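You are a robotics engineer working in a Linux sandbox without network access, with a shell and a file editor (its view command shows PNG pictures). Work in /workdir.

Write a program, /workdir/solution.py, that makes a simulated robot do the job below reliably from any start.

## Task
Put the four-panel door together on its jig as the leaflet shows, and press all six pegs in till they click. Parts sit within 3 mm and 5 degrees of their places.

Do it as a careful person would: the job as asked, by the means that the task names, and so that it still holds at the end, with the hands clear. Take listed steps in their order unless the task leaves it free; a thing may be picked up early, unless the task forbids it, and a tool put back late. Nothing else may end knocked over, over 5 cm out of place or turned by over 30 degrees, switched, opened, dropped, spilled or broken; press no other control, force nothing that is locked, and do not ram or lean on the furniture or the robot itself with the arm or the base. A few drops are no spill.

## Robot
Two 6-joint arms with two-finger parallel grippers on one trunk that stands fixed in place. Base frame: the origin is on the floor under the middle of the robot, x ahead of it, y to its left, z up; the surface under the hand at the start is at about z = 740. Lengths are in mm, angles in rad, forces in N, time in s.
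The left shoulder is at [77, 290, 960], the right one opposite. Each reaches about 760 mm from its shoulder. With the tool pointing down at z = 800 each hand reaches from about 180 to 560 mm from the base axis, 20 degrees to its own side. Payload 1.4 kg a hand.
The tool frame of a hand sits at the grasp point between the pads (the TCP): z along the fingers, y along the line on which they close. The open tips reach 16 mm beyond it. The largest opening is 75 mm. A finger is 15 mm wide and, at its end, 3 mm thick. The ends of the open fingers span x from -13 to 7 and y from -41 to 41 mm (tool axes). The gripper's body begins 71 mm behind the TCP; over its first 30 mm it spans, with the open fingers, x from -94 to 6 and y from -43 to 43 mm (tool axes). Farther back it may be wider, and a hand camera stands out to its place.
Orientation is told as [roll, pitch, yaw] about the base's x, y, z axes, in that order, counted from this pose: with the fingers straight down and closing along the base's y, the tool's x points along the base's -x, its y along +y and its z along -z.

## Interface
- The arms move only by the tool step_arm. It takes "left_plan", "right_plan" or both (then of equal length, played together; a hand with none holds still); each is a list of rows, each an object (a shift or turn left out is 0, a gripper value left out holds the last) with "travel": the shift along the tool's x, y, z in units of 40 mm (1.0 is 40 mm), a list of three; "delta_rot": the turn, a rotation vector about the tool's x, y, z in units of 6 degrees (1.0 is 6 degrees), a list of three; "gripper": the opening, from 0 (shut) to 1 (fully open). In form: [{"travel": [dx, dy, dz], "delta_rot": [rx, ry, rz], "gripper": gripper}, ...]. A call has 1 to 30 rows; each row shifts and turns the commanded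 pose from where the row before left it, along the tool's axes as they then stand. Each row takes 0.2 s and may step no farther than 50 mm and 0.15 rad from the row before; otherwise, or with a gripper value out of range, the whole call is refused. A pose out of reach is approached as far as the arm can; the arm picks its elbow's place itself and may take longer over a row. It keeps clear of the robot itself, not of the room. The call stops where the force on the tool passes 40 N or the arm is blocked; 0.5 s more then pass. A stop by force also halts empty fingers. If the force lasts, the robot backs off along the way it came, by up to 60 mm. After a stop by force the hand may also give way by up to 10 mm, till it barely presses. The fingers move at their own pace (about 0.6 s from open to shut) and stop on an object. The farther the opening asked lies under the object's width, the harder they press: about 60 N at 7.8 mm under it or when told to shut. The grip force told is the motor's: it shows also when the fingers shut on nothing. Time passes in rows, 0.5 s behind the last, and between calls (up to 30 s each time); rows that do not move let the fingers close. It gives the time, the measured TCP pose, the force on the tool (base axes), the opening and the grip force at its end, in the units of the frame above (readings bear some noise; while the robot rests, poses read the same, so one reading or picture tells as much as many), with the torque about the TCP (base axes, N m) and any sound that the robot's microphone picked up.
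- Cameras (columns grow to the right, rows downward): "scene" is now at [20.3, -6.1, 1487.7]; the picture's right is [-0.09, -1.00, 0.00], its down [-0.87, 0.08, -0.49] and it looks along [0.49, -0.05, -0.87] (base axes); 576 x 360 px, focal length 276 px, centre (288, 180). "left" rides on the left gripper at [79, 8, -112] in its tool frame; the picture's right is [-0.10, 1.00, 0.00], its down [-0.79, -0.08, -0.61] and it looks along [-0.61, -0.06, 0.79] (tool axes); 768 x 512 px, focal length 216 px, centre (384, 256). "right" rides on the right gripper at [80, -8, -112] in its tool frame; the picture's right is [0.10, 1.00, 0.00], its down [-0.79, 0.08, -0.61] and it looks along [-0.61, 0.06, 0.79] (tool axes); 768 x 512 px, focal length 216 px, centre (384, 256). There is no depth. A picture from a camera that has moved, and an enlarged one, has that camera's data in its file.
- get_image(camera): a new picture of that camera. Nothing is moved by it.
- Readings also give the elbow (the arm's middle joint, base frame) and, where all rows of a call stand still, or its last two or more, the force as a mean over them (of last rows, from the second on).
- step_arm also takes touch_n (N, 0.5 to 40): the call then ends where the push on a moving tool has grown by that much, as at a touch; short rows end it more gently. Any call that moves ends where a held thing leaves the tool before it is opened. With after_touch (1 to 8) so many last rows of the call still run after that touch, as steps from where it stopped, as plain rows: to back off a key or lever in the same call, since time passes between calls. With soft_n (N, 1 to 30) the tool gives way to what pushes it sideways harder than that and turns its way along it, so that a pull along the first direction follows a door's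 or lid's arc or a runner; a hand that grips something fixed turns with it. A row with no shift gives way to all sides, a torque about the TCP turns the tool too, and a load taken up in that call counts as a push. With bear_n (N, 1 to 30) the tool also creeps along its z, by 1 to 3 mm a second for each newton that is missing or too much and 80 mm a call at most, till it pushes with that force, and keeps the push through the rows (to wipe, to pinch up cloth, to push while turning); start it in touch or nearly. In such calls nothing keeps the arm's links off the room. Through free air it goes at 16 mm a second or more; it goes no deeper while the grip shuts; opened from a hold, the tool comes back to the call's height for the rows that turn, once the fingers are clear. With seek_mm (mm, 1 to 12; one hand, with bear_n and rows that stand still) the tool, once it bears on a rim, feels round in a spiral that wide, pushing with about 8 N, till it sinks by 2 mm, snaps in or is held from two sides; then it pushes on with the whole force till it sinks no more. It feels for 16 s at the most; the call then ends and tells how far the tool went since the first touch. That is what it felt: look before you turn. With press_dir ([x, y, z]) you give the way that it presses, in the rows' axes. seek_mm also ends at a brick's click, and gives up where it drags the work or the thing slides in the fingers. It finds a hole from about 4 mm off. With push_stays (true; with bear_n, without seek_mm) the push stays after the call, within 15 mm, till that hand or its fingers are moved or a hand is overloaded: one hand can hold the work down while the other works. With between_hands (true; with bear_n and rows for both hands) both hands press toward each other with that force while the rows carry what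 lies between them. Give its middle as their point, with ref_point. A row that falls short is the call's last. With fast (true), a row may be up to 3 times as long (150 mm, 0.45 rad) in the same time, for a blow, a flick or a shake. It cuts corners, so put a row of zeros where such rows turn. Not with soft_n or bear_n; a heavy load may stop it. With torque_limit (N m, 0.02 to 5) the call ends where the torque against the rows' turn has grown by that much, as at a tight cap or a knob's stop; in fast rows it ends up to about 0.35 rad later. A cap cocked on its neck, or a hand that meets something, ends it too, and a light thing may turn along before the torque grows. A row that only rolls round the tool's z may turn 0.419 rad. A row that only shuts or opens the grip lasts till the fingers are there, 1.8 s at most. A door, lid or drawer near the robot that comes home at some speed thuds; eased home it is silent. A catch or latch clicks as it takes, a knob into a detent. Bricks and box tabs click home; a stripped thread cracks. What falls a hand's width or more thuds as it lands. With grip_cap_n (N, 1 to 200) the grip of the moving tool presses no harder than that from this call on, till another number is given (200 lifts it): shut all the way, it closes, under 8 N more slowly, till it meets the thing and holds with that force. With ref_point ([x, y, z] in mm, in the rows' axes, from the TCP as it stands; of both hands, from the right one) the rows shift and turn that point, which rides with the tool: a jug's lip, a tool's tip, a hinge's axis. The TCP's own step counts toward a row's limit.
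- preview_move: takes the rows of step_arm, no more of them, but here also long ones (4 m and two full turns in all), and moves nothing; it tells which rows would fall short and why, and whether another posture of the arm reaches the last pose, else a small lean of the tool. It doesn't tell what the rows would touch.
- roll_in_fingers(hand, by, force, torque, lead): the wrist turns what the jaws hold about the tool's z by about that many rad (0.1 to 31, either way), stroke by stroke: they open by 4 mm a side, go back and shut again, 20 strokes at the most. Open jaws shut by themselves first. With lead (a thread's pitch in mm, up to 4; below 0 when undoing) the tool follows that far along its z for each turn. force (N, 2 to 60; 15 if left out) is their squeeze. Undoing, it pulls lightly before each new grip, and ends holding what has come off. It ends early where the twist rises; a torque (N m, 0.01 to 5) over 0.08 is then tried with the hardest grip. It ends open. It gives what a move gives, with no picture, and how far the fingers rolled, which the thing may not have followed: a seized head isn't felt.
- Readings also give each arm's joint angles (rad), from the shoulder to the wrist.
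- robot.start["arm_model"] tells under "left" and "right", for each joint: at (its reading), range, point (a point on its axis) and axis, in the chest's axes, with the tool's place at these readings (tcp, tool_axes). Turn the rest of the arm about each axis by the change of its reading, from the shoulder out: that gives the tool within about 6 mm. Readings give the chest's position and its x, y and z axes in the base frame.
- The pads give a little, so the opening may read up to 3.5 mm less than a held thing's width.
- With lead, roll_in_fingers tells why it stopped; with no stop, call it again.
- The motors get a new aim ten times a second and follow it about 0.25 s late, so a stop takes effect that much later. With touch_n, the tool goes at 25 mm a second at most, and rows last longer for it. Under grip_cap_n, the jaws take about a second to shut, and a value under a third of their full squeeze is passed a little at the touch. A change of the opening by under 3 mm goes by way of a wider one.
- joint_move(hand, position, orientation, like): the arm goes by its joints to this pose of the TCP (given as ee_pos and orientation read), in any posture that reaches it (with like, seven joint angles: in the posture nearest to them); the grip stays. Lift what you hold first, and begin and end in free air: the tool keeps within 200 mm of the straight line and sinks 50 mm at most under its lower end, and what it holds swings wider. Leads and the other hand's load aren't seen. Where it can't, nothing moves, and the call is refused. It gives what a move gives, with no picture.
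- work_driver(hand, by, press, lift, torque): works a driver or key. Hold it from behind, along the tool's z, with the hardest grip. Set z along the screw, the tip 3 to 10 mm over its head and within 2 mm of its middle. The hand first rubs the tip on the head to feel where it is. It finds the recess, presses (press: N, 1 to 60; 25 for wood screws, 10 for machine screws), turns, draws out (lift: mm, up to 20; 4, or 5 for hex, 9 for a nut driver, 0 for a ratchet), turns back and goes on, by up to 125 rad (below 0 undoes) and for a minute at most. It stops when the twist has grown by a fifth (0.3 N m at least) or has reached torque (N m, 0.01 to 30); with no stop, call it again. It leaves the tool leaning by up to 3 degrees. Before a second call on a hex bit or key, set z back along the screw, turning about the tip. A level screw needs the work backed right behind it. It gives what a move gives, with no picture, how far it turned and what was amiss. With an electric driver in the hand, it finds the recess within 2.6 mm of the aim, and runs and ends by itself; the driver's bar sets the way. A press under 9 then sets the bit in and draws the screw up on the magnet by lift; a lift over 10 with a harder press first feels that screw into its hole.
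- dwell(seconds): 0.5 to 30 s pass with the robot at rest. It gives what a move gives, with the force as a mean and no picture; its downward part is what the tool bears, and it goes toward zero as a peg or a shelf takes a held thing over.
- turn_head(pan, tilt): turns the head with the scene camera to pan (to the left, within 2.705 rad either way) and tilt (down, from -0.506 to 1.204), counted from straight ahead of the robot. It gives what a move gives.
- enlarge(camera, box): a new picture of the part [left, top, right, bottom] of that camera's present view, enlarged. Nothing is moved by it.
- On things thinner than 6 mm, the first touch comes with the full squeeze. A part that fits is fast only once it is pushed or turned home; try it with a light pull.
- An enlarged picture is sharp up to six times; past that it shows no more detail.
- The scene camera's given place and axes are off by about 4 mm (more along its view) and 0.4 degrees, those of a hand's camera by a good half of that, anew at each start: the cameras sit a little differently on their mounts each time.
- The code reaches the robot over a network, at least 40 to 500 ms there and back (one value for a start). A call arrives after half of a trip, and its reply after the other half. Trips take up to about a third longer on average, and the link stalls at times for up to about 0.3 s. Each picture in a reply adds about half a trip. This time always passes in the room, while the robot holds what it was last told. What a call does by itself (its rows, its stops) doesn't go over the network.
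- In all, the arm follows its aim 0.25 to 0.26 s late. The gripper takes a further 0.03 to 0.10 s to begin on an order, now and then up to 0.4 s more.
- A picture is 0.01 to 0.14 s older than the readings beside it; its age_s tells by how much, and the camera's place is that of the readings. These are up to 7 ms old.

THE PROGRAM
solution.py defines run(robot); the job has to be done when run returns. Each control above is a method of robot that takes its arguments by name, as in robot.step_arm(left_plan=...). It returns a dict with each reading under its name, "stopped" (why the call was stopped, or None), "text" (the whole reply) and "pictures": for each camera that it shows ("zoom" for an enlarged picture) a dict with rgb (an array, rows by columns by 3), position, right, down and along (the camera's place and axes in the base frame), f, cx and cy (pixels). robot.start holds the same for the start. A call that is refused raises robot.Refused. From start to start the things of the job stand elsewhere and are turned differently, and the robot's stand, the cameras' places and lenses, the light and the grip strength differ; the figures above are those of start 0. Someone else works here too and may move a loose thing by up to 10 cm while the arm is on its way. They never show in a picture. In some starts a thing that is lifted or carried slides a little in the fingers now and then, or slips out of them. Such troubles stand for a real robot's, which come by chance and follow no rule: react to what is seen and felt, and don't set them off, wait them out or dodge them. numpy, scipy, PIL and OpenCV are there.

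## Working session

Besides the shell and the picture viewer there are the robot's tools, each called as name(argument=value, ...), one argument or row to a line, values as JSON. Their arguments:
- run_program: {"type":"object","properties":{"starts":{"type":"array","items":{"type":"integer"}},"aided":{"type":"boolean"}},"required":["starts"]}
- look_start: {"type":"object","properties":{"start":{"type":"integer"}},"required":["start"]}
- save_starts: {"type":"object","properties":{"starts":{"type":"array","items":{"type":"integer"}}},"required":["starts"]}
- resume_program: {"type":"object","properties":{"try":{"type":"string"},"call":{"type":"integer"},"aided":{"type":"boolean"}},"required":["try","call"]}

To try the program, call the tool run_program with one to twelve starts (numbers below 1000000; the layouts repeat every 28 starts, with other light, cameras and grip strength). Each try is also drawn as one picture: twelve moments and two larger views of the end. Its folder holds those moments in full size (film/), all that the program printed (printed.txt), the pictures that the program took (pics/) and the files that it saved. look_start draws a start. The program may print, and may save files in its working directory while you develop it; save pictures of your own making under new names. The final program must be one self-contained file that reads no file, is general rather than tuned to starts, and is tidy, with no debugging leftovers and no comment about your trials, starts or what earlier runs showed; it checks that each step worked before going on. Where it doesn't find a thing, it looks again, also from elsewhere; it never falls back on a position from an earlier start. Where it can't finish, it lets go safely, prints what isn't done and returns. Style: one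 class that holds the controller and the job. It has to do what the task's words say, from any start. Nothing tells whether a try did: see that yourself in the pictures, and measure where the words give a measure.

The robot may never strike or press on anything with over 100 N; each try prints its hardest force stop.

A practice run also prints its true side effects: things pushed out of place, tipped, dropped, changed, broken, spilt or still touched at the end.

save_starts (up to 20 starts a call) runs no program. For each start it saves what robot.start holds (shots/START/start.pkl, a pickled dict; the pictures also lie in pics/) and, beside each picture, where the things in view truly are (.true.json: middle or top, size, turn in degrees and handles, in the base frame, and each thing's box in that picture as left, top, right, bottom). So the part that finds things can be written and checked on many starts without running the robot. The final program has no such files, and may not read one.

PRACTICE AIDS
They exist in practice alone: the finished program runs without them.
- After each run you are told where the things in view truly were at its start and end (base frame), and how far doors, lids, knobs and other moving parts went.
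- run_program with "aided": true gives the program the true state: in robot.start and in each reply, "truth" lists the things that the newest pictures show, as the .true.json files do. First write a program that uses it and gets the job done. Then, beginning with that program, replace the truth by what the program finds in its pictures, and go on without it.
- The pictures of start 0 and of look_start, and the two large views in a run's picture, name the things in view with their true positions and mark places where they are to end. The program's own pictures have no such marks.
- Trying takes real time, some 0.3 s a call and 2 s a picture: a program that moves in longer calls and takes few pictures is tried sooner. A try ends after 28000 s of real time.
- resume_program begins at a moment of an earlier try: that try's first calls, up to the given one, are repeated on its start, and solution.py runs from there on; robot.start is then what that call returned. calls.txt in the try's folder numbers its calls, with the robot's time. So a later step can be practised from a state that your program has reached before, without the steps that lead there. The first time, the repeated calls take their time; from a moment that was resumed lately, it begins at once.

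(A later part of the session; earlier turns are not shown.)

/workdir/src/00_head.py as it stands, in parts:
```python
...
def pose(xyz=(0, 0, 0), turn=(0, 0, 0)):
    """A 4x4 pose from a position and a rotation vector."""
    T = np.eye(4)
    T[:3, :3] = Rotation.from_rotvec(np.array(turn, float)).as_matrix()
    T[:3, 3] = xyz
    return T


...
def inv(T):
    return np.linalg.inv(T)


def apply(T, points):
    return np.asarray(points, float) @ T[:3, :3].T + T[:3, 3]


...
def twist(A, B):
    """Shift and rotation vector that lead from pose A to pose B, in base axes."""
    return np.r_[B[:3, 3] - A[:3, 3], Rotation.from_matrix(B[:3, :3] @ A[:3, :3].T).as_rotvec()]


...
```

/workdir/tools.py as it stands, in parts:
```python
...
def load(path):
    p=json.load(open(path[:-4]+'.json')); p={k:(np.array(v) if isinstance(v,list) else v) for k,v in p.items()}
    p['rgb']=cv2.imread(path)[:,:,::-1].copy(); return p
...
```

```bash
cd /workdir && cat exp/dev.py exp/full.py t31.py off.py
```

```text
import pickle,os,time,sys,json
np.set_printoptions(precision=1,suppress=True,linewidth=200)
class Proxy:
    def __init__(s,r,n=0): s._r=r; s.n=n; s.start=r.start; s.Refused=r.Refused; s.t=0; s.open_at=None
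    def __getattr__(s,k):
        f=getattr(s._r,k)
        def g(**kw):
            if s.n>LIMIT: raise OverBudget()
            if s.open_at and k=="step_arm":
                for plan in ("left_plan","right_plan"):
                    if plan in kw: kw[plan][max(len(kw[plan])-2,0)]["gripper"]=s.open_at
                s.open_at=None
            s.n+=1; r=f(**kw)
            if r.get("time_s"): s.t=r["time_s"]
            if r.get("stopped"): LOG("STOPPED",r["stopped"])
            if "short" in r["text"] or "reach" in r["text"]: LOG("TEXT",r["text"][:200].replace("\n"," | "))
            i=r["text"].find("heard")
            if i>=0: LOG("SOUND",r["text"][i:i+120].replace("\n"," | "),r.get("heard"))
            s.last=r
            return r
        return g
C=None; DUMP=False; LIMIT=1100
class OverBudget(Exception): pass
def LOG(*a):
    with open("log.txt","a") as f: print(f"[{C.robot.n if C else 0}]",*a,file=f)
def P6(T,ref=None):
    if ref is not None: T=inv(ref)@T
    e=Rotation.from_matrix(T[:3,:3]).as_euler("xyz",degrees=True)
    return "(%.1f %.1f %.1f | %.1f %.1f %.1f)"%(*T[:3,3],*e)
def draw(p,res,s=1):
    im=np.clip(255*(p['rgb'][:,:,::-1]/255.)**.8,0,255).astype(np.uint8)
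    im=cv2.resize(im,None,fx=s,fy=s,interpolation=cv2.INTER_CUBIC)
    for e in res.edges:
        if e.picture is p:
            for u,tr,er in zip(e.pixel,e.trust,e.error):
                c=(0,255,0) if tr>.2 and abs(er)<2.5*e.noise else (0,0,255) if tr>.2 else (255,128,0)
                cv2.circle(im,(int(u[0]*s*16-8),int(u[1]*s*16-8)),12,c,-1,cv2.LINE_AA,4)
    return im
def trace(self,what,*a):
    if what=="follow":
        arm,path,free,far=a
        with open("follow.pkl","ab") as f: pickle.dump((self.robot.n,arm.name,np.array(path),free,far,arm.way.copy(),arm.lag.copy(),arm.q.copy(),arm.held and arm.held.kind),f)
    elif what=="look":
        arm,pics,res,near,worked,d=a
        LOG("look",arm.name,"ok" if worked else "FAIL",d[:3],np.degrees(d[3:])," ".join(f"{t.kind[:2]}{'*' if t.rides else ''}:{t.found}/{t.shown}" for t in near if t.shown>9))
        if DUMP: pickle.dump(([{k:v for k,v in p.items() if k!='image'} for p in pics],self.gains[arm.name],res.camera,near,arm.mount,arm.width),open(f'l{self.robot.n:04d}.pkl','wb'))
        for k,p in enumerate(pics): cv2.imwrite(f"v{self.robot.n:04d}_{k}.jpg",draw(p,res),[1,85])
    else: LOG(what,*[x.kind[:2]+P6(x.pose,self.jig.pose) if hasattr(x,'kind') else x for x in a])
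DoorAssembly.trace=trace
_play=DoorAssembly.play
def play(self,arm,poses,grip=None,**o):
    r=_play(self,arm,poses,grip,**o)
    with open("joints.txt","a") as f: print(self.robot.n,arm.side,int(bool(r["stopped"])),*np.r_[self.joints(arm,arm.command)[0],arm.q,arm.force,r[arm.name+"_moment"],np.delete(r[arm.name+"_joint angles"],2)].round(5).tolist(),file=f)
    return r
DoorAssembly.play=play
_look=DoorAssembly.look
def look(self,arm,*a,**k):
    g=arm.grasp if arm.held else None; r=_look(self,arm,*a,**k)
    if g is not None and arm.held and np.linalg.norm(twist(g,arm.grasp)*(1,1,1,50,50,50))>2.5: LOG("SLID",arm.held.kind,twist(g,arm.grasp)*(1,1,1,57,57,57))
    return r
DoorAssembly.look=look
def checkpoint(c,name):
    r=c.robot; st={k:v for k,v in c.__dict__.items() if k!="robot"}
    pickle.dump((r.n,r.start,st),open(f"cp_{name}.pkl","wb")); LOG("checkpoint",name,"t=%.0f"%r.t)
def begin(robot,resume=None):
    global C
    if resume and robot.start["time_s"]>1:
        n,start,st=pickle.load(open(resume,"rb")); c=DoorAssembly.__new__(DoorAssembly); c.__dict__.update(st)
        c.robot=Proxy(robot,n); c.robot.start=start; C=c; return c,True
    C=c=DoorAssembly(Proxy(robot)); return c,False
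def true_world(c):
    s=int(os.getcwd().split("start")[-1].split("_")[0])%28; T={}
    for cam in ('scene','left','right'):
        for t in json.load(open(f'/workdir/shots/{s}/pics/000_{cam}.true.json'))['things']: T[(t['name'],tuple(t['centre']))]=t
    tr=list(T.values()); pg=min([t for t in tr if 'peg' in t['name']],key=lambda t:t['centre'][0])['centre']
    c.jig=thing('jig',flat(pg[0]+151,pg[1]+194,740)); c.things=[c.jig,thing('rack',flat(pg[0]+90,pg[1],740),RESTING)]
    c.things+=[thing('peg',flat(pg[0]+36*k,pg[1],744),RESTING*(1,1,0,0,0,0)) for k in range(6)]
    for t in tr:
        kind={'end rail':'rail','lock rail':'rail','short muntin':'muntin','raised panel':'panel','loose door stile':'stile'}.get(t['name'])
        if kind:
            o=thing(kind,flat(*t['centre'][:2],740,np.radians(t['yaw'])+(-np.pi/2 if kind=='rail' else np.pi/2)),RESTING); o.name=t['name']; o.groove=int(o.name=='end rail'); c.things.append(o)
def grasp_at(x,y,yaw,tilt,clear=3):
    z=clear+16*np.cos(tilt)+max(6.5*np.sin(tilt),-5*np.sin(tilt))
    return flat(x,y,z,yaw)@pose(turn=(0,-tilt,0))@DOWN
T0=time.time()
_map=DoorAssembly.map_table
def map_table(self):
    v=_map(self); cv2.imwrite(f"m{self.robot.n:04d}.jpg",np.clip(v.image[::-1,::-1,::-1],0,255).astype(np.uint8)); return v
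DoorAssembly.map_table=map_table
_persist=DoorAssembly.persist
def persist(self,step,*a):
    r=_persist(self,step,*a)
    if step.__name__ in("seat","set_peg","take_stock","square"):
        self.cp=getattr(self,"cp",0)+1; checkpoint(self,"%02d"%self.cp); LOG("cpu %.0f wall %.0f"%(time.process_time(),time.time()-T0))
    return r
DoorAssembly.persist=persist
def run(robot):
    c,res=begin(robot,RESUME)
    try: c.run()
    except OverBudget: print("OVER BUDGET")
RESUME=None; DUMP=False
import glob,re,sys
for d in sorted(glob.glob(f'runs/{sys.argv[1]}_start*'),key=lambda d:int(d.split('start')[-1])):
    try: L=open(d+'/log.txt').read().splitlines()
    except: continue
    s=int(d.split('start')[-1]); T='\n'.join(L)
    rails=len(re.findall(r'\] rail ra',T)); ent=len(re.findall(r'\] entered',T)); taps=''.join(m for m in re.findall(r'tapped -?\d (\d+)',T))
    print(f"== {s} (L{s%28}) calls {L[-1].split()[0]} strokes {T.count('] stroke ')} rail {rails} ent {ent} push {T.count('] push ')} taps {taps} pegat {T.count('peg at')} noclick {T.count('NO CLICK')} lookfail {T.count('FAIL')} slid {T.count('SLID')}")
    for l in L:
        if 'SETBACK' in l or 'STOPPED' in l: print('    ',l[:110])
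# offline controller from a checkpoint
import sys; sys.path.insert(0,'/workdir')
from tools import *
import types,time,glob
src=open('/workdir/src/00_head.py').read()+"\n\n"+"".join(open(f).read() for f in sorted(glob.glob('/workdir/src/[1-8]*.py')))
exec(compile(src,'offsrc','exec'))
np.set_printoptions(precision=1,suppress=True,linewidth=200)
def P6(T,ref=None):
    if ref is not None: T=inv(ref)@T
    e=Rotation.from_matrix(T[:3,:3]).as_euler("xyz",degrees=True)
    return "(%.1f %.1f %.1f | %.1f %.1f %.1f)"%(*T[:3,3],*e)
def ctrl(f,quiet=False):
    n,start,st=pickle.load(open(f,'rb'))
    c=DoorAssembly(SimpleNamespace(start=start)); 
    for k,v in st.items(): setattr(c,k,v)
    for t in c.things:
        t.searches=0; t.fallen=getattr(t,'fallen',False); t.seated=getattr(t,'seated',bool(t.placed))
    for a in c.arms.values(): a.oriented=True
    c.trace=(lambda *a:None) if quiet else lambda what,*a:print(what,*[x.kind[:2]+P6(x.pose,c.jig.pose) if hasattr(x,'kind') else x for x in a])
    return c
def feed(c,run,n):
    """scene pictures from pics/n_scene.png on"""
    def pic(name,whole=None,camera=None,around=None,zoom=1):
        if whole is None: p=load(f'{run}/pics/{n:03d}_scene.png')
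        else:
            ps=[load(f) for k in range(1,9) for f in glob.glob(f'{run}/pics/{n+k:03d}_zoom.png')]
            ps=[p for p in ps if np.allclose(p['along'],whole['along'],atol=1e-3)]
            p=min(ps,key=lambda p:np.linalg.norm((c.project(p,camera,around)-(288,180))/(288,180))+abs(p['f']/whole['f']-zoom)*.05); p['zoom']=p['f']/whole['f']
        p['image']=p['rgb'].astype(np.float32)*c.gains[name]; return p
    c.picture=pic; c.robot.turn_head=lambda **k:None; c.note=lambda r:None
    for a in c.arms.values(): a.parked=True
def show(c,p,cam,things,out,s=2):
    im=cv2.resize(p['rgb'][:,:,::-1].copy(),None,fx=s,fy=s,interpolation=cv2.INTER_CUBIC)
    e=c.expected_edges(p,cam,c.things,things)
    for u in e.pixel: cv2.circle(im,(int(u[0]*s*16-8),int(u[1]*s*16-8)),12,(0,255,0),-1,cv2.LINE_AA,4)
    cv2.imwrite(out,im)
```

```bash
cd /workdir && grep -n "=====" runs/044_start1013/log.txt | tail -8; awk '/===== \(.peg/{f=1} f' runs/044_start1013/log.txt | cut -c1-190 | grep -v "^\[[0-9]*\] \(cpu\|checkpoint\)" | head -150
```

```text
106:[158] ===== muntin
124:[187] ===== muntin
142:[213] ===== panel
160:[237] ===== panel
227:[363] ===== stile
260:[413] ===== ('peg', 9.3, 112.0)
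279:[450] ===== ('peg', 9.3, 0)
294:[479] ===== ('peg', 9.3, -112.0)
[413] ===== ('peg', 9.3, 112.0)
[413] peg route left [ 406.9 -178.2  744. ] [ 0.6  0.  -0.8] -0.9434007447577955 -0.3641488582774755
[415] look left ok [ 6.6  0.5 -0.6] [-0.7 -0.3  0.1] ji:169/211 ra:118/123 pe:40/44 pe:30/45 pe:34/45 pe:18/45 pe:14/64 pe:21/64 ra:31/32 pa:36/37 mu:26/26 pa:24/25 st:45/57
[415] SETBACK the peg isn't where it was
[426] MOVED rack [-3.5  3.2  0.   0.   0.  -0.3]
[426] peg route right [ 578.9 -188.8  744. ] [ 0.7  0.  -0.7] 0.4608343042862003 0.6887950435452131
[428] look right ok [-1.3 -0.1  1. ] [-0.3 -0.4 -0.8] ji:284/364 ra:51/55 pe:44/45 pe:14/47 pe:11/49 pe:5/22 ra:46/48 mu:21/42 pa:20/22 pa:7/25 ra:20/20 mu:21/21 pa:42/44 pa:1/18
[431] look right ok [-0.9 -1.1  0.5] [-0.1  0.1 -0.1] ji:355/494 ra:107/118 pe:83/86 pe:13/90 pe:21/92 pe:16/48 ra:35/45 mu:12/26 pa:41/43 pa:25/42 ra:18/18 mu:19/20 pa:19/20 pa:0/14
[435] look right ok [-0.1 -1.2 -0.4] [ 0.1 -0.1 -0.1] ji:102/157 ra:60/69 pe:13/13 pe:16/43 pe:10/45 pe:26/46 ra:21/42 pa:39/41 ra:9/10 mu:15/17 pa:12/12 pa:4/12
[435] peg grasp [-0.5 -0.  -0.8] 6.2
[439] look right ok [-0.8  0.1 -0.7] [-0.1 -0.1  0.2] ji:290/293 pe*:66/68 ra:46/50 mu:20/20 pa:10/22 st:11/22
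[439] peg grasp [21.3 -0.  28.7] [-0.7  0.  -0.7] 6.2
[442] look right ok [ 0.4 -0.3 -0. ] [-0.  -0.2 -0.1] ji:265/303 pe*:62/68 ra:52/54 mu:33/41 pa:67/88 ra:11/11 st:14/24 pa:13/30
[446] look right ok [ 0.7 -1.2 -0.3] [-0.2 -0.  -0.2] ji:136/161 pe*:11/11 ra:33/33 mu:27/28 pa:45/46 st:10/17 pa:17/25
[446] peg at -0.8 0 [  0.1  -0.4 -12.7] [-0.5 -0.1  1.8] st(-126.3 0.3 8.0 | 0.0 0.0 1.1)
[447] SOUND heard: snap snap
[447] pressed 8 [-0.2  1.3  8.8]
[450] ===== ('peg', 9.3, 0)
[450] peg route right [ 540.3 -187.6  744. ] [ 0.5  0.  -0.9] 0.22967596603588428 0.5391307495536307
[452] look right ok [-0.5  0.2  0.8] [ 0.2 -0.1 -0.2] ji:342/398 ra:43/43 pe:45/47 pe:10/47 pe:14/49 pe:0/17 ra:56/57 mu:30/42 pa:15/18 pa:19/21 ra:23/23 mu:23/24 pa:51/52 st:20/32 pa:9/13
[455] look right ok [-0.2 -0.4  0.3] [-0.1 -0.  -0.2] ji:465/559 ra:91/92 pe:86/90 pe:9/94 pe:15/81 pe:3/51 ra:69/75 mu:22/43 pa:49/51 pa:30/44 ra:18/18 mu:22/23 pa:20/22 st:20/38
[464] look right ok [-0.2 -0.4 -0.9] [ 0.   0.  -0.1] ji:302/371 ra:40/49 pe:14/14 pe:2/45 pe:7/47 pe:0/51 ra:51/53 mu:18/43 pa:43/44 pa:28/43 ra:15/15 mu:20/22 pa:17/19 st:14/31
[464] peg grasp [ 1.   0.2 -1. ] 6.4
[468] look right ok [-0.4 -1.2  1.6] [ 0.1 -0.1 -0.2] ji:510/529 ra:16/16 pe:62/65 pe*:53/62 ra:33/38 mu:29/31 pa:17/19 ra:34/36 mu:23/23 pa:11/12 st:22/30 pa:21/24
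[468] peg grasp [15.9 -0.  31.4] [-0.5  0.  -0.9] 6.5
[471] look right ok [-0.1 -0.6  0. ] [-0.2 -0.2 -0.1] ji:490/509 ra:14/14 pe:78/78 pe*:60/62 ra:38/42 mu:43/43 pa:32/34 ra:34/36 mu:33/33 pa:6/16 st:26/32 pa:45/48
[475] look right ok [ 0.3 -0.1 -0.2] [-0. -0.  0.] ji:262/277 pe:39/39 pe*:10/10 ra:33/33 mu:23/23 pa:24/24 pa:18/19 ra:23/24 mu:23/27 pa:8/21 st:32/33 pa:22/27
[475] peg at -0.8 0 [ -0.4  -0.5 -12.5] [-0.9 -1.   2.8] st(-126.3 0.3 8.0 | 0.0 0.0 1.1)
[476] SOUND heard: snap snap
[476] pressed 8 [-2.7 -1.5  9. ]
[479] ===== ('peg', 9.3, -112.0)
[479] peg route right [ 503.4 -186.6  744. ] [ 0.4  0.  -0.9] 0.2500667678040518 0.35733128997868047
[481] look right ok [-1.4  0.   0.5] [ 0.1 -0.1 -0.2] ji:334/356 ra:38/40 pe:37/40 pe:23/47 pe:14/47 pe:0/54 pe:0/50 ra:34/34 ra:55/57 mu:23/23 pa:15/17 pa:18/19 ra:23/23 mu:25/25 pa:24/26 s
[481] SETBACK the peg isn't where it was
[492] MOVED rack [ 3.8  4.   0.   0.   0.  -0.1]
[492] peg route right [ 507.2 -182.7  744. ] [ 0.4  0.  -0.9] 0.25641169723990315 0.35733128997868047
[494] look right ok [-0.8 -0.7  0.7] [-0.  -0.1 -0.1] ji:339/356 ra:44/47 pe:39/39 pe:39/39 pe:26/46 pe:0/50 pe:0/55 pe:0/47 ra:34/34 ra:54/57 mu:23/23 pa:15/17 pa:18/19 ra:22/24 mu:24/25 pa
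[497] look right ok [ 0.4 -0.7  0.9] [-0.  -0.1 -0. ] ji:457/559 ra:123/133 pe:44/47 pe:47/86 pe:9/100 pe:9/67 pe:6/41 ra:74/101 mu:24/42 pa:71/73 pa:43/44 ra:21/24 mu:35/36 pa:20/22 st:149/
[501] look right ok [-0.4 -2.1 -0.2] [-0.2 -0.4 -0.5] ji:249/320 ra:60/70 pe:37/39 pe:3/21 pe:3/47 pe:5/48 pe:3/49 ra:52/53 mu:19/42 pa:42/43 pa:29/43 ra:21/21 mu:21/21 pa:41/47 st:67/131 pa
[501] peg grasp [-1.7 -5.1 -0. ] 6.8
[505] look right ok [ 0.6 -0.1  0.1] [0.2 0.1 0. ] ji:504/537 ra:40/40 pe:39/40 pe:41/41 pe*:53/60 ra:35/43 ra:61/61 mu:23/23 pa:29/30 pa:20/21 ra:25/35 mu:32/33 pa:7/27 st:14/14 pa:24/27
[505] SLID peg [-0.3 -4.9 -0.2 -0.5  0.1  0.2]
[505] peg grasp [10.5  0.8 35.9] [-0.4 -0.  -0.9] 6.7
[508] look right ok [-0.  -0.5 -0.9] [ 0.   0.1 -0. ] ji:458/500 ra:57/57 pe:39/39 pe:80/82 pe*:50/60 pe:6/28 ra:31/32 ra:72/73 mu:23/24 pa:20/21 ra:23/23 mu:43/43 pa:8/27 st:23/42 pa:25/28
[512] look right ok [0.4 0.7 0.9] [-0.1 -0.1  0.1] ji:265/288 ra:47/47 pe:39/39 pe:41/41 pe*:22/25 pe:3/30 ra:30/31 ra:51/51 mu:23/24 pa:0/15 pa:20/21 ra:23/23 mu:25/26 pa:13/24 st:27/39 pa:
[512] peg at -0.8 0 [-0.1 -0.4 -3.5] [-1.3  0.1  6.9] st(-126.3 0.3 8.0 | 0.0 0.0 1.1)
[513] pressed 8 [-3.1  0.1  8. ]
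[514] pressed 12 [-2.5 -0.7 11.5]
[515] pressed 16 [-1.5 -0.1 15.5]
[516] pressed 20 [ 0.8  0.7 20. ]
[517] pressed 24 [-1.5  0.2 24.4]
[520] NO CLICK
[520] peg route right [ 558.5 -113.8  751.8] [ 0.4  0.  -0.9] 0.35733128997868047 0.35733128997868047
[522] look right ok [-0.6 -0.1 -0.5] [-0.1 -0.2  0.1] ji:301/319 ra:35/35 pe:41/41 pe:41/41 pe:18/43 ra:33/34 ra:45/45 mu:24/24 pa:27/27 pa:23/26 ra:32/40 mu:25/27 pa:16/18 st:33/33 pa:22/26
[522] SETBACK the peg isn't where it was
[533] MOVED rack [ 2.2  3.4  0.   0.   0.  -0.4]
[533] peg route right [ 558.5 -113.8  751.8] [ 0.4  0.  -0.9] 0.35733128997868047 0.35733128997868047
[535] look right ok [-0.6 -0.6 -0.6] [ 0.1 -0.2 -0.1] ji:300/317 ra:36/36 pe:41/41 pe:41/41 pe:34/42 pe:0/12 ra:33/34 ra:49/49 mu:23/23 pa:27/27 pa:23/25 ra:32/40 mu:26/27 pa:15/16 st:48/72 
[538] look right ok [-0.3  0.2 -0.9] [-0.3  0.3  0. ] ji:510/597 ra:82/82 pe:39/39 pe:70/78 pe:45/86 pe:0/31 ra:34/34 ra:66/68 mu:22/22 pa:17/32 pa:22/23 ra:23/33 mu:42/42 pa:48/53 st:46/67 
[544] look right ok [-0.1  0.3  1.4] [ 0.2 -0.2  0.1] ji:248/315 ra:66/66 pe:37/37 pe:37/39 pe:4/60 ra:35/35 ra:43/56 mu:17/19 pa:43/45 pa:41/43 ra:22/22 mu:21/22 pa:19/22 st:45/56 pa:19/20
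[544] SETBACK the fingers missed the peg
[555] MOVED rack [ 2.7  3.9  0.   0.   0.  -0.1]
[555] peg route right [ 558.  -107.3  753.8] [ 0.4  0.  -0.9] 0.3689756654493055 0.35733128997868047
[557] look right ok [ 0.2 -0.   0.1] [ 0.1 -0.  -0. ] ji:317/350 ra:56/56 pe:39/39 pe:38/39 pe:24/42 ra:34/35 ra:39/39 mu:21/21 pa:17/19 pa:21/21 ra:23/23 mu:24/25 pa:34/37 st:46/52 pa:26/28
[560] look right ok [ 0.7 -0.8  0.3] [-0.1  0.1 -0.1] ji:527/613 ra:83/83 pe:39/39 pe:76/78 pe:36/72 pe:0/42 ra:35/36 ra:54/67 mu:20/21 pa:37/42 pa:24/24 ra:27/28 mu:44/45 pa:22/27 st:60/64 
[560] SETBACK the peg isn't where it was
[571] MOVED rack [ 3.5  4.   0.   0.   0.  -0.2]
[571] peg route right [ 558.8 -107.9  754. ] [ 0.4  0.  -0.9] 0.36741779870459756 0.35733128997868047
[573] look right ok [ 0.2  0.1 -0.3] [-0.1  0.1 -0.1] ji:326/352 ra:56/56 pe:39/39 pe:40/41 pe:23/44 ra:34/35 ra:38/39 mu:22/22 pa:14/18 pa:20/20 ra:25/25 mu:24/25 pa:21/26 st:49/54 pa:25/27
[576] look right ok [0.2 0.3 0.4] [0.  0.1 0.1] ji:535/612 ra:83/83 pe:39/39 pe:73/78 pe:40/72 pe:0/38 ra:35/35 ra:56/66 mu:20/21 pa:38/42 pa:22/22 ra:29/29 mu:46/47 pa:29/45 st:64/64 pa:26/
[585] look right ok [ 0.3 -0.9 -0.4] [0.1 0.  0.1] ji:263/322 ra:43/44 pe:39/39 pe:35/39 pe:8/10 pe:4/53 ra:35/35 ra:30/50 mu:18/18 pa:42/45 pa:25/26 ra:22/22 mu:22/22 pa:22/28 st:57/65 pa:2
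[585] SETBACK the fingers missed the peg
[596] MOVED rack [ 4.1  4.1  0.   0.   0.  -0.3]
[596] peg route right [ 559.1 -107.5  754.6] [ 0.4  0.  -0.9] 0.3679859635364761 0.35733128997868047
[598] look right ok [-0.4  0.4 -0.3] [-0.   0.1 -0.1] ji:322/354 ra:57/57 pe:39/39 pe:40/40 pe:12/43 ra:34/35 ra:32/40 mu:21/21 pa:15/23 pa:21/21 ra:23/23 mu:24/25 pa:22/27 st:48/53 pa:25/27
[598] SETBACK the peg isn't where it was
[609] MOVED rack [ 2.9  3.3  0.   0.   0.  -0.2]
[609] peg route right [ 559.1 -107.5  754.6] [ 0.4  0.  -0.9] 0.3679859635364761 0.35733128997868047
[611] look right ok [ 0.5 -0.3  0.2] [-0.  -0.  -0.2] ji:323/355 ra:57/57 pe:39/39 pe:41/41 pe:11/43 ra:34/35 ra:33/40 mu:21/21 pa:18/23 pa:21/21 ra:23/33 mu:24/25 pa:21/28 st:46/51 pa:25/27
[611] SETBACK the peg isn't where it was
[622] MOVED rack [ 2.3  3.8  0.   0.   0.  -0.2]
[622] peg route right [ 559.1 -107.5  754.6] [ 0.4  0.  -0.9] 0.3679859635364761 0.35733128997868047
[624] look right ok [-0.2  1.5 -0.2] [0.1 0.  0.1] ji:330/354 ra:57/57 pe:39/39 pe:41/41 pe:11/43 ra:34/35 ra:32/40 mu:21/21 pa:18/23 pa:21/21 ra:23/33 mu:24/26 pa:22/27 st:45/51 pa:24/27
[624] SETBACK the peg isn't where it was
[635] MOVED rack [ 2.5  3.7  0.   0.   0.  -0.2]
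[635] peg route right [ 559.1 -107.5  754.6] [ 0.4  0.  -0.9] 0.3679859635364761 0.35733128997868047
[637] look right ok [-0.4  1.1 -0.2] [0.  0.1 0.1] ji:328/353 ra:57/57 pe:39/39 pe:41/41 pe:11/43 ra:34/34 ra:32/39 mu:21/21 pa:19/24 pa:21/21 ra:23/33 mu:24/25 pa:22/27 st:43/48 pa:24/27
[637] SETBACK the peg isn't where it was
[648] MOVED rack [ 3.3  3.2  0.   0.   0.  -0.2]
[648] peg route right [ 559.1 -107.5  754.6] [ 0.4  0.  -0.9] 0.3679859635364761 0.35733128997868047
[650] look right ok [-0.2 -0.4 -0.1] [ 0.  0. -0.] ji:321/352 ra:57/57 pe:39/39 pe:41/41 pe:12/43 ra:34/34 ra:39/40 mu:21/21 pa:23/24 pa:21/21 ra:23/33 mu:24/25 pa:21/27 st:50/55 pa:25/27
[650] SETBACK the peg isn't where it was
```

```bash
cd /workdir && cat > t52.py <<'E'
from off import *
import re
for run in ('043','044'):
  for d in sorted(glob.glob(f'runs/{run}_start*')):
    cps=sorted(glob.glob(d+'/cp_*.pkl'))
    out=[]
    for f in cps[12:16:2]:
        n,start,st=pickle.load(open(f,'rb')); rack=st['things'][1]
        e=[]
        for t in st['things']:
            if t.kind=='peg' and not t.placed:
                p=apply(inv(rack.pose),t.pose[:3,3]); e.append(((p[0]+90+18)%36-18,p[1]))
        out.append(np.array(e))
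    n,start,st0=pickle.load(open(cps[0],'rb'))
    print(d[5:],'bias',twist(st0['things'][1].pose,rack.pose)[:2],' | '.join('x%s y%s'%(e[:,0],e[:,1]) for e in out))
E
python3 t52.py; cat src/20_vision.py | sed -n 1,254p
```

```text
043_start196 bias [-0.6 -0. ] x[-0.  -0.   0.1  0.   0.3] y[0.9 0.7 0.7 0.6 0.6] | x[-0.1 -0.5 -0.1] y[-0.6 -0.5  0.5]
043_start197 bias [-0.9 -0.4] x[-0.3 -0.8 -0.8 -1.5 -1.2] y[0.1 0.1 0.2 0.8 0.9] | x[ 0.1  0.2 -0.7] y[0.2 0.3 0.1]
043_start199 bias [7.6 3.6] x[-2.  -2.4 -2.  -2.1 -2.3] y[-0.1  0.1  0.4 -0.3 -0.7] | x[-2.1 -2.3 -0.4] y[ 0.2 -0.   0.4]
043_start207 bias [-0.8  0.3] x[0.1 0.2 0.3 0.7 2.6] y[ 0.5  0.6  0.5  0.2 -0.9] | x[-0.2  0.2 -0.1] y[-0.5 -0.1  0.1]
043_start210 bias [-0.7 -0.4] x[-0.5 -0.3  0.8  1.5  2.3] y[ 0.9  0.7 -0.  -0.4 -0.3] | x[-1.3 -1.4 -0.6] y[-0.3 -0.4  0.6]
043_start213 bias [-0.5  0.1] x[ 0.2  0.3  0.2 -0.1  0.5] y[0.9 0.9 0.9 0.9 1. ] | x[-0.2 -0.4 -0.1] y[-0.4 -0.2  0.4]
043_start214 bias [-0.5 -0.5] x[0.6 0.6 0.5 0.4 0.2] y[-0.1 -0.  -0.3 -0.1 -0.2] | x[-0.1 -0.6  0.1] y[ 0.3 -0.   0.2]
043_start215 bias [-0.4 -0.1] x[-0.6 -0.7 -0.7 -0.7 -0.6] y[0.5 0.9 0.5 0.4 0.1] | x[-0.5 -0.5 -0.7] y[-0.5 -0.1 -0. ]
043_start218 bias [-1.9 -0.9] x[-1.6 -1.3 -0.2 -0.8 -0.5] y[-0.5 -0.7 -0.9 -0.8 -0.5] | x[-0.6 -1.1 -1. ] y[-0.3 -0.5 -0.4]
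043_start219 bias [-1.2 -0.5] x[0.1 0.2 0.6 1.  1.6] y[0.7 0.7 0.3 0.2 0.7] | x[ 0.2 -0.   0.5] y[-0.  -0.2  0.3]
043_start220 bias [-0.2 -0.2] x[1.  1.1 1.4 0.9 1.9] y[ 0.2  0.3  0.2  0.4 -0.4] | x[-0.2 -0.3 -0. ] y[-0.4 -0.4  0.3]
043_start223 bias [-0.7 -0.4] x[0.5 0.6 0.4 0.3 0. ] y[-1.7 -0.5 -0.2 -0.1 -0.1] | x[ 0.2 -0.3 -0.5] y[-1.3  0.2  0.1]
044_start1008 bias [-0.   0.3] x[-2.1 -1.  -0.6 -0.4 -0.5] y[-0.4 -0.6  0.1  0.2 -0.1] | x[-2.8 -1.8 -1.4] y[-1.5 -0.5 -0.5]
044_start1010 bias [-0.   0.2] x[0.9 1.  1.4 1.8 2.1] y[ 0.4  0.5  0.3  0.  -0.5] | x[-0.4 -0.8 -0.7] y[-0.5 -0.5  0.3]
044_start1011 bias [-0.2  0.2] x[0.2 0.3 0.4 0.4 0.5] y[0.8 0.8 0.7 0.6 0.5] | x[-0.3 -0.4 -0.1] y[-0.4 -0.4  0.4]
044_start1013 bias [-3.1 -1.3] x[ 1.9  2.9 -1.9 -5.8 -8.5] y[ -8.4  -9.2 -12.1 -17.3 -17.3]
044_start1015 bias [-0.6 -0.4] x[0.3 0.5 0.4 0.2 0.6] y[0.5 0.5 0.5 0.4 0.4] | x[ 0.2 -0.1  0. ] y[-0.3 -0.3  0.2]
044_start1017 bias [-0.6 -0.3] x[ 0.   0.4 -0.2 -0.3 -0.1] y[-1.  -0.9 -0.1 -0.5 -0.3] | x[-0.1 -0.2 -0.3] y[-0.2 -0.3 -0.4]
044_start1019 bias [-47. -53.] 
044_start1022 bias [-1.4 -0.3] x[-1.3 -1.  -1.1 -1.  -0.7] y[-0.  -0.1 -0.   0.1  0.1] | x[-0.   0.  -0.1] y[-0.   0.6  0.6]
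044_start1024 bias [2.9 5.1] x[-3.4 -1.2 -1.9 -2.2 -2.7] y[-6.8 -0.1  0.4 -1.  -1.4] | x[-5.2 -1.  -1.2] y[-8.1 -0.3 -0.4]
044_start1027 bias [-0.3 -0.3] x[-0.2 -0.4 -0.3 -0.4  0.4] y[0.8 1.  0.8 0.6 0.6] | x[-0.7 -0.5 -0.9] y[-0.3  0.1  0.1]
044_start1031 bias [-0.1  0.1] x[-0.1  0.1 -0.3 -0.6 -0.4] y[-0.6 -0.7 -0.3 -0.7 -0.4] | x[-0.6 -0.8 -0.8] y[-0.3 -0.4 -0.4]
044_start1035 bias [-0.3 -0.2] x[ 0.5  0.5  0.6  0.5 -0. ] y[-0.1 -0.1 -0.3 -0.1 -0.1] | x[-0.3 -0.6 -0.8] y[ 0.3  0.3 -0. ]

    # ---------------------------------------------------------------- fitting pictures

    @staticmethod
    def camera_pose(picture):
        T = np.eye(4)
        T[:3, :3] = Rotation.from_matrix(
            np.stack([picture[k] for k in ("right", "down", "along")], 1)).as_matrix()
        T[:3, 3] = picture["position"]
        return T

    @staticmethod
    def project(picture, camera, points):
        p = (np.asarray(points, float) - camera[:3, 3]) @ camera[:3, :3]
        return p[..., :2] / np.maximum(p[..., 2:], 1) * picture["f"] + (picture["cx"], picture["cy"])

    @staticmethod
    def rays(picture, camera, pixels):
        d = (np.asarray(pixels, float) - (picture["cx"], picture["cy"])) / picture["f"]
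        return np.concatenate([d, np.ones_like(d[..., :1])], -1) @ camera[:3, :3].T

    @staticmethod
    def sample(image, pixels):
        """Image values at pixel positions of any array shape."""
        at = (np.asarray(pixels) - .5).astype(np.float32).reshape(-1, 2)
        grid = np.resize(at, (len(at) // 1024 + 1, 1024, 2))
        out = cv2.remap(image, grid, None, cv2.INTER_LINEAR, borderMode=cv2.BORDER_REPLICATE)
        return out.reshape(-1, *image.shape[2:])[:len(at)].reshape(*np.shape(pixels)[:-1], *image.shape[2:])

    @staticmethod
    def chroma(rgb):
        log = np.log(np.maximum(rgb, 0) + 2)
        return np.stack([log[..., 0] - log[..., 1], log[..., 2] - log[..., 1], log[..., 1]], -1)

    @staticmethod
    def mismatch(colour, material):
        """Squared distance of a chroma from a material's."""
        return (((colour[..., :2] - COLOUR[material, :2]) / SPREAD[material]) ** 2).sum(-1)

    def colour_cast(self, rgb):
        """Channel gains that bring the table, the largest greenish area, to its own colour."""
        colour = self.chroma(cv2.blur(rgb, (5, 5)).astype(np.float32))[::3, ::3].reshape(-1, 3)
        colour = colour[(colour[:, 2] > 4.0) & (colour[:, 2] < 5.45)]
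        green = colour[(colour[:, 0] + .6 * colour[:, 1] < -.09) & (colour[:, 0] < .06)]
        a, b = np.median(green[:, :2], 0) - COLOUR[TABLE, :2] if len(green) > 100 else (0, 0)
        return np.exp([-a, 0, -b]).astype(np.float32)

    @staticmethod
    def cast(origin, directions, things):
        """Depth, material, face normal and owner of what each ray meets first."""
        with np.errstate(divide="ignore", invalid="ignore"):
            depth = np.where(directions[:, 2] < 0, (TABLE_Z - origin[2]) / directions[:, 2], 1e5)
            material, owner = np.full(len(depth), TABLE), np.full(len(depth), -1)
            normal = np.tile([0., 0, 1], (len(depth), 1))
            along = unit(directions)
            for index, thing in enumerate(things):
                form = SHAPES[thing.kind]
                corners = apply(thing.pose, form.corners) - origin
                middle = corners.mean(0)
                size = ((corners - middle) ** 2).sum(1).max()
                near = np.flatnonzero(middle @ middle - (along @ middle) ** 2 < size)
                for plane, stuff in zip(form.planes @ inv(thing.pose), form.materials):
                    rate = directions[near] @ plane[:, :3].T
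                    t = -(plane[:, :3] @ origin + plane[:, 3]) / rate
                    entries = np.where(rate < 0, t, -np.inf)
                    enter, leave = entries.max(1), np.where(rate >= 0, t, np.inf).min(1)
                    hit = (enter < leave) & (enter > 0) & (enter < depth[near])
                    at = near[hit]
                    depth[at], material[at], owner[at] = enter[hit], stuff, index
                    normal[at] = unit(plane[entries[hit].argmax(1), :3])
        return depth, material, normal, owner

    @staticmethod
    def peg_outline(peg, eye):
        """Points and directions along both sides of a peg and round its ends."""
        axis, rows = peg.pose[:3, 2], []
        sides = [(h, a) for h in np.arange(4, PEG_LENGTH - 3, 1.3) for a in (0, np.pi)]
        ends = [(h, sign * a) for h, sign in ((PEG_ROUND, -1), (PEG_LENGTH - PEG_ROUND, 1)) for a in np.linspace(.5, 2.64, 11)]
        for height, angle in sides + ends:
            view = unit(peg.pose[:3, 3] + axis * height - eye)
            side = unit(np.cross(axis, view))
            out = side * np.cos(angle) + np.cross(view, side) * np.sin(angle)
            rim = unit(out - axis * (out @ axis)) * (PEG_RADIUS - PEG_ROUND) + out * PEG_ROUND
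            rows.append(np.r_[peg.pose[:3, 3] + axis * height + rim, np.cross(view, out)])
        return np.array(rows)

    def expected_edges(self, picture, camera, things, tracked):
        """The edge points of the tracked things that should show, and what lies on either side."""
        eye, rows = camera[:3, 3], []
        for index, thing in enumerate(things):
            if not any(thing is t for t in tracked):
                continue
            form, R = SHAPES[thing.kind], thing.pose[:3, :3]
            if thing.kind == "peg":
                outline = self.peg_outline(thing, eye)
                rows.append(np.c_[outline, np.tile([index, PEG], (len(outline), 1))])
                continue
            view = apply(inv(thing.pose), eye) - form.edges[:, :3]
            facing = ((view * form.edges[:, 6:9]).sum(1) > 0) | ((view * form.edges[:, 9:]).sum(1) > 0)
            for part, inner in ((form.edges[facing], -1), (form.rims, HOLE)):
                rows.append(np.c_[apply(thing.pose, part[:, :3]), part[:, 3:6] @ R.T,
                                  np.tile([index, inner], (len(part), 1))])
        rows = np.vstack(rows)
        pixel = self.project(picture, camera, rows[:, :3])
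        depth = (rows[:, :3] - eye) @ camera[:3, 2]
        size = np.array(picture["rgb"].shape[1::-1])
        keep = (depth > 30) & (pixel > 5).all(1) & (pixel < size - 5).all(1)
        rows, pixel, depth = rows[keep], pixel[keep], depth[keep]
        point, owner, inner = rows[:, :3], rows[:, 6].astype(int), rows[:, 7].astype(int)
        along = self.project(picture, camera, point + .1 * rows[:, 3:6]) - pixel
        across = unit(along)[:, ::-1] * (1, -1)
        step = (.5 * picture["f"] / depth)[:, None] * across
        hits = [self.cast(eye, self.rays(picture, camera, pixel + s * step), things) for s in (-1, 1)]
        (d0, m0, n0, o0), (d1, m1, n1, o1) = hits
        own0, own1 = (o0 == owner) & (abs(d0 - depth) < 4), (o1 == owner) & (abs(d1 - depth) < 4)
        shows = (own0 | own1) & (np.minimum(d0, d1) > depth - 3)
        shows = np.where(inner == PEG, np.minimum(d0, d1) > depth - 4.5, shows)
        m0, m1 = np.where(inner == PEG, PEG, m0), np.where(inner == HOLE, HOLE, m1)
        m0, m1 = np.where(inner == HOLE, WOOD, m0), np.where((inner == HOLE) & ~own0, WOOD, m1)
        slope = n1[:, 2] - n0[:, 2]
        keep = shows & (m0 != GRIPPER) & (m1 != GRIPPER) & ((m0 != m1) | (abs(slope) > .5))
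        keep &= (np.linalg.norm(along, axis=1) * depth / picture["f"] > .03) & (np.maximum(d0, d1) < 3e3)
        keep &= (m0 != m1) | (m0 == WOOD) | (m0 == ORANGE) | (m0 == RACK)
        step_up = COLOUR[m1, 2] - COLOUR[m0, 2] + .45 * slope
        return SimpleNamespace(point=point[keep], pixel=pixel[keep], across=across[keep], owner=owner[keep],
                               before=m0[keep], after=m1[keep], step=step_up[keep])

    def match_edges(self, picture, edges, reach):
        """Offset of each expected edge along its normal, and the trust in it."""
        pitch = max(1.0, reach / 10)
        image = cv2.GaussianBlur(picture["image"], (0, 0), .7 * pitch)
        offsets = np.arange(-round(reach / pitch) - 4, round(reach / pitch) + 5) * pitch
        line = edges.pixel[:, None] + offsets[None, :, None] * edges.across[:, None]
        aside = edges.across[:, None, ::-1] * (1, -1) * 1.3 * pitch
        profile = sum(self.sample(image, line + k * aside) for k in (-1, 0, 1)) / 3
        opponent = profile @ np.array([[.33, 2.5, 0], [.34, -2.5, -1.5], [.33, 0, 1.5]], np.float32)
        slope = np.linalg.norm(opponent[:, 4:-2] - opponent[:, 2:-4], axis=-1)
        left, peak, right = slope[:, :-2], slope[:, 1:-1], slope[:, 2:]
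        before = self.chroma(profile[:, :-8] + profile[:, 1:-7] + profile[:, 2:-6])
        after = self.chroma(profile[:, 6:-2] + profile[:, 7:-1] + profile[:, 8:])
        crease = (edges.before == edges.after)[:, None]
        rise = after[..., 2] - before[..., 2]
        cost = self.mismatch(before, edges.before[:, None]) + self.mismatch(after, edges.after[:, None])
        shade = ((rise - edges.step[:, None]) / .35) ** 2
        cost += 20 * (crease & (rise * np.sign(edges.step[:, None]) < .07))
        contrast = peak / (profile[:, 4:-4].mean(-1) + 15)
        score = 2 * np.log(contrast + 1e-3) - (cost + shade) / 2 - 1.5 * (offsets[4:-4] / reach) ** 2
        score[(peak < left) | (peak < right)] = -1e3
        best = np.arange(len(score)), score.argmax(1)
        bend = np.minimum(left[best] + right[best] - 2 * peak[best], -1e-3)
        offset = offsets[4:-4][best[1]] + pitch * np.clip((left[best] - right[best]) / (2 * bend), -.5, .5)
        trust = np.clip(contrast[best] / .15 - .25, 0, 1) * np.clip((16 - cost[best] - np.minimum(shade[best], 4)) / 8, 0, 1)
        return offset, trust * (score[best] > -100) * np.where(crease[:, 0], .5, 1)

    def likeness(self, picture, blur):
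        """One map for each material: how much each pixel looks like it."""
        colour = self.chroma(cv2.GaussianBlur(picture["image"], (0, 0), 1.0))
        maps = np.stack([np.exp(-self.mismatch(colour, m) / 2 - ((colour[..., 2] - 4.9 - COLOUR[m, 2]) / .45) ** 2 / 2)
                         / SPREAD[m].prod() for m in range(len(COLOUR))], -1)
        maps[..., HOLE] = 0
        maps[..., WOOD] += maps[..., FENCE]
        maps[..., FENCE] = 0
        maps /= maps.sum(-1, keepdims=True) + .5
        maps[..., FENCE] = maps[..., WOOD]
        return cv2.GaussianBlur(maps.astype(np.float32), (0, 0), blur)

    def aim_roughly(self, picture, camera, things, tracked, pivot, span):
        """Turn the camera about the pivot, up to span rad, till the outlines fall into place."""
        edges = self.expected_edges(picture, camera, things, tracked)
        pick = np.flatnonzero((edges.before != edges.after) & (edges.after != HOLE))
        if len(pick) < 20:
            return camera
        pick = pick[::len(pick) // 300 + 1]
        point, across = edges.point[pick], edges.across[pick]
        for width, blur in ((span, 2.5), (span / 4, 1.5)):
            maps = self.likeness(picture, blur)
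            height, length = maps.shape[:2]
            steps = np.linspace(-width, width, 15)
            turns = np.array(list(itertools.product(steps, steps, steps[1::2])))
            local = np.einsum("kji,nj->kni", Rotation.from_rotvec(turns).as_matrix(), point - pivot) + pivot
            pixel, score = self.project(picture, camera, local), 0
            for side, own, other in ((-1, edges.before, edges.after), (1, edges.after, edges.before)):
                at = np.clip(pixel + side * 1.6 * blur * across, 0, (length - 1, height - 1)).astype(int)
                score += (maps[at[..., 1], at[..., 0], own[pick]] - maps[at[..., 1], at[..., 0], other[pick]]).mean(1)
            best = turns[np.argmax(score - .03 * ((turns / span) ** 2).sum(1))]
            camera = pose(pivot, best) @ pose(-pivot) @ camera
        return camera

    def fit(self, pictures, camera, doubt, things, tracked, reaches=(12, 6, 3, 2)):
        """Refine the camera and the tracked things; each gets the share of its edges that was found.

        doubt is a square root of the camera's covariance (mm and rad, base axes). A thing's own doubt
        is in its own axes, or None where it is known. Things that ride on the hand follow the camera.
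        """
        free = [t for t in tracked if t.doubt is not None]
        scale = block_diag(doubt, *[t.doubt for t in free])
        total, H = np.zeros(len(scale)), np.eye(len(scale))
        for reach in reaches:
            found = []
            for picture in pictures:
                edges = self.expected_edges(picture, camera, things, tracked)
                if len(edges.point):
                    span = reach * max(1, picture.get("zoom", 1) ** .7)
                    offset, edges.trust = self.match_edges(picture, edges, span)
                    edges.target = (edges.pixel * edges.across).sum(1) + offset
                    edges.local = np.array([apply(inv(t.pose), edges.point) for t in things])[
                        edges.owner, np.arange(len(offset))]
                    edges.picture, edges.noise = picture, span / reach * .5
                    found.append(edges)
            if not found:
                break
            for tight in (.7, .5, .35, .3):
                H, g = np.eye(len(scale)), -total
                for edges in found:
                    J, edges.error = self.edge_errors(edges, camera, things, free)
                    weight = edges.trust / (1 + (edges.error / (2 * edges.noise * reach * tight)) ** 2) ** 2
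                    J = J @ scale
                    H += J.T @ (J * weight[:, None]) / (2 * edges.noise) ** 2
                    g -= J.T @ (weight * edges.error) / (2 * edges.noise) ** 2
                step = np.linalg.solve(H, g)
                total, change = total + step, scale @ step
                shift = moved(camera, change[:6]) @ inv(camera)
                camera = shift @ camera
                for k, thing in enumerate(free, 1):
                    thing.pose = thing.pose @ pose(change[6 * k:6 * k + 3], change[6 * k + 3:6 * k + 6])
                for thing in things:
                    if thing.rides:
                        thing.pose = shift @ thing.pose
        spread = np.sqrt(np.diag(scale @ np.linalg.solve(H, scale.T)))
        for k, thing in enumerate(free, 1):
            thing.spread = spread[6 * k:6 * k + 6]
        for index, thing in enumerate(things):
            good = [((abs(e.error) < 2.5 * e.noise) & (e.trust > .2))[(e.owner == index) & (e.before != e.after)]
                    for e in found]
            thing.shown, thing.found = sum(len(k) for k in good), sum(int(k.sum()) for k in good)
        return SimpleNamespace(camera=camera, spread=spread[:6], edges=found)

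    def edge_errors(self, edges, camera, things, free):
        """Distances of the model's edge points from the picture's edges, and their derivatives."""
        poses = np.array([t.pose for t in things])[edges.owner]
        arm = np.einsum("nij,nj->ni", poses[:, :3, :3], edges.local) + poses[:, :3, 3] - camera[:3, 3]
        p = arm @ camera[:3, :3]
        lateral = (edges.across * p[:, :2]).sum(1) / p[:, 2]
        picture = edges.picture
        error = lateral * picture["f"] + edges.across @ (picture["cx"], picture["cy"]) - edges.target
        pull = (np.c_[edges.across, -lateral] * picture["f"] / p[:, 2:]) @ camera[:3, :3].T
        J = np.zeros((len(arm), 6 + 6 * len(free)))
        still = ~np.array([t.rides for t in things])[edges.owner]
        J[:, :6] = -np.c_[pull, np.cross(arm, pull)] * still[:, None]
        for k, thing in enumerate(free, 1):
            own = edges.owner == next(i for i, t in enumerate(things) if t is thing)
            push = pull[own] @ thing.pose[:3, :3]
            J[own, 6 * k:6 * k + 6] = np.c_[push, np.cross(edges.local[own], push)]
        return J, error
```

```bash
cd /workdir && grep -h "FAIL" runs/04[0-4]_start*/log.txt | cut -c1-220 | awk 'NR%1==0' | head -70; grep -c FAIL runs/04[34]_start*/log.txt | grep -v ":0"
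```

```text
[343] look right FAIL [ 0.7 -0.7  1.1] [ 0.   0.6 -0.1] ra:23/30 pe:4/34 pe:2/32 pe:2/29 st:30/38
[229] look left FAIL [-1.   0.8 -0.2] [-0.2 -0.2  0.2] ji:38/102 pe:0/18 pe:3/16 mu:7/13 ra:10/15 pa:7/14
[325] look right FAIL [ 0.1  0.1 -0.6] [ 0.7 -0.1 -0.4] pa:36/70
[273] look right FAIL [ 1.8 -0.   0.3] [ 1.2  2.7 -0.7] ji:32/33 pa:0/102
[292] look right FAIL [ 0.2  0.1 -0.8] [-0.3 -0.8  0.2] pa:29/46
[459] look right FAIL [0.4 0.2 0.7] [-0.  -0.3 -0.5] pe:9/53 pe:10/53 st:32/36
[491] look right FAIL [ 0.9  0.1 -0.2] [ 1.   1.8 -0.5] pe:11/64 pe:11/64 pe:7/64 st:63/79
[506] look right FAIL [ 1.2 -0.5  0.4] [ 0.8  1.5 -0.4] pe:11/64 pe:8/64 pe:10/64 st:68/79
[521] look right FAIL [ 0.9 -0.3  0.7] [ 1.   1.9 -0.3] pe:10/64 pe:9/64 pe:7/64 st:68/81
[536] look right FAIL [ 0.7 -0.3  0.8] [ 0.9  1.7 -0.1] pe:11/64 pe:11/64 pe:7/64 st:66/79
[551] look right FAIL [ 1.3 -0.5  0.7] [ 0.8  1.5 -0.5] pe:11/64 pe:9/64 pe:10/64 st:69/80
[566] look right FAIL [ 1.  -0.3  0.7] [ 0.7  1.4 -0.1] pe:11/64 pe:11/64 pe:9/64 st:69/79
[581] look right FAIL [ 1.  -0.4  0.6] [ 0.7  1.5 -0.2] pe:11/64 pe:11/64 pe:8/64 st:68/80
[596] look right FAIL [ 0.9 -0.3  0.7] [ 1.   2.2 -0.1] pe:8/64 pe:11/64 pe:9/64 st:68/81
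runs/043_start210/log.txt:1
runs/043_start219/log.txt:1
runs/044_start1008/log.txt:1
runs/044_start1015/log.txt:2
runs/044_start1019/log.txt:9
```

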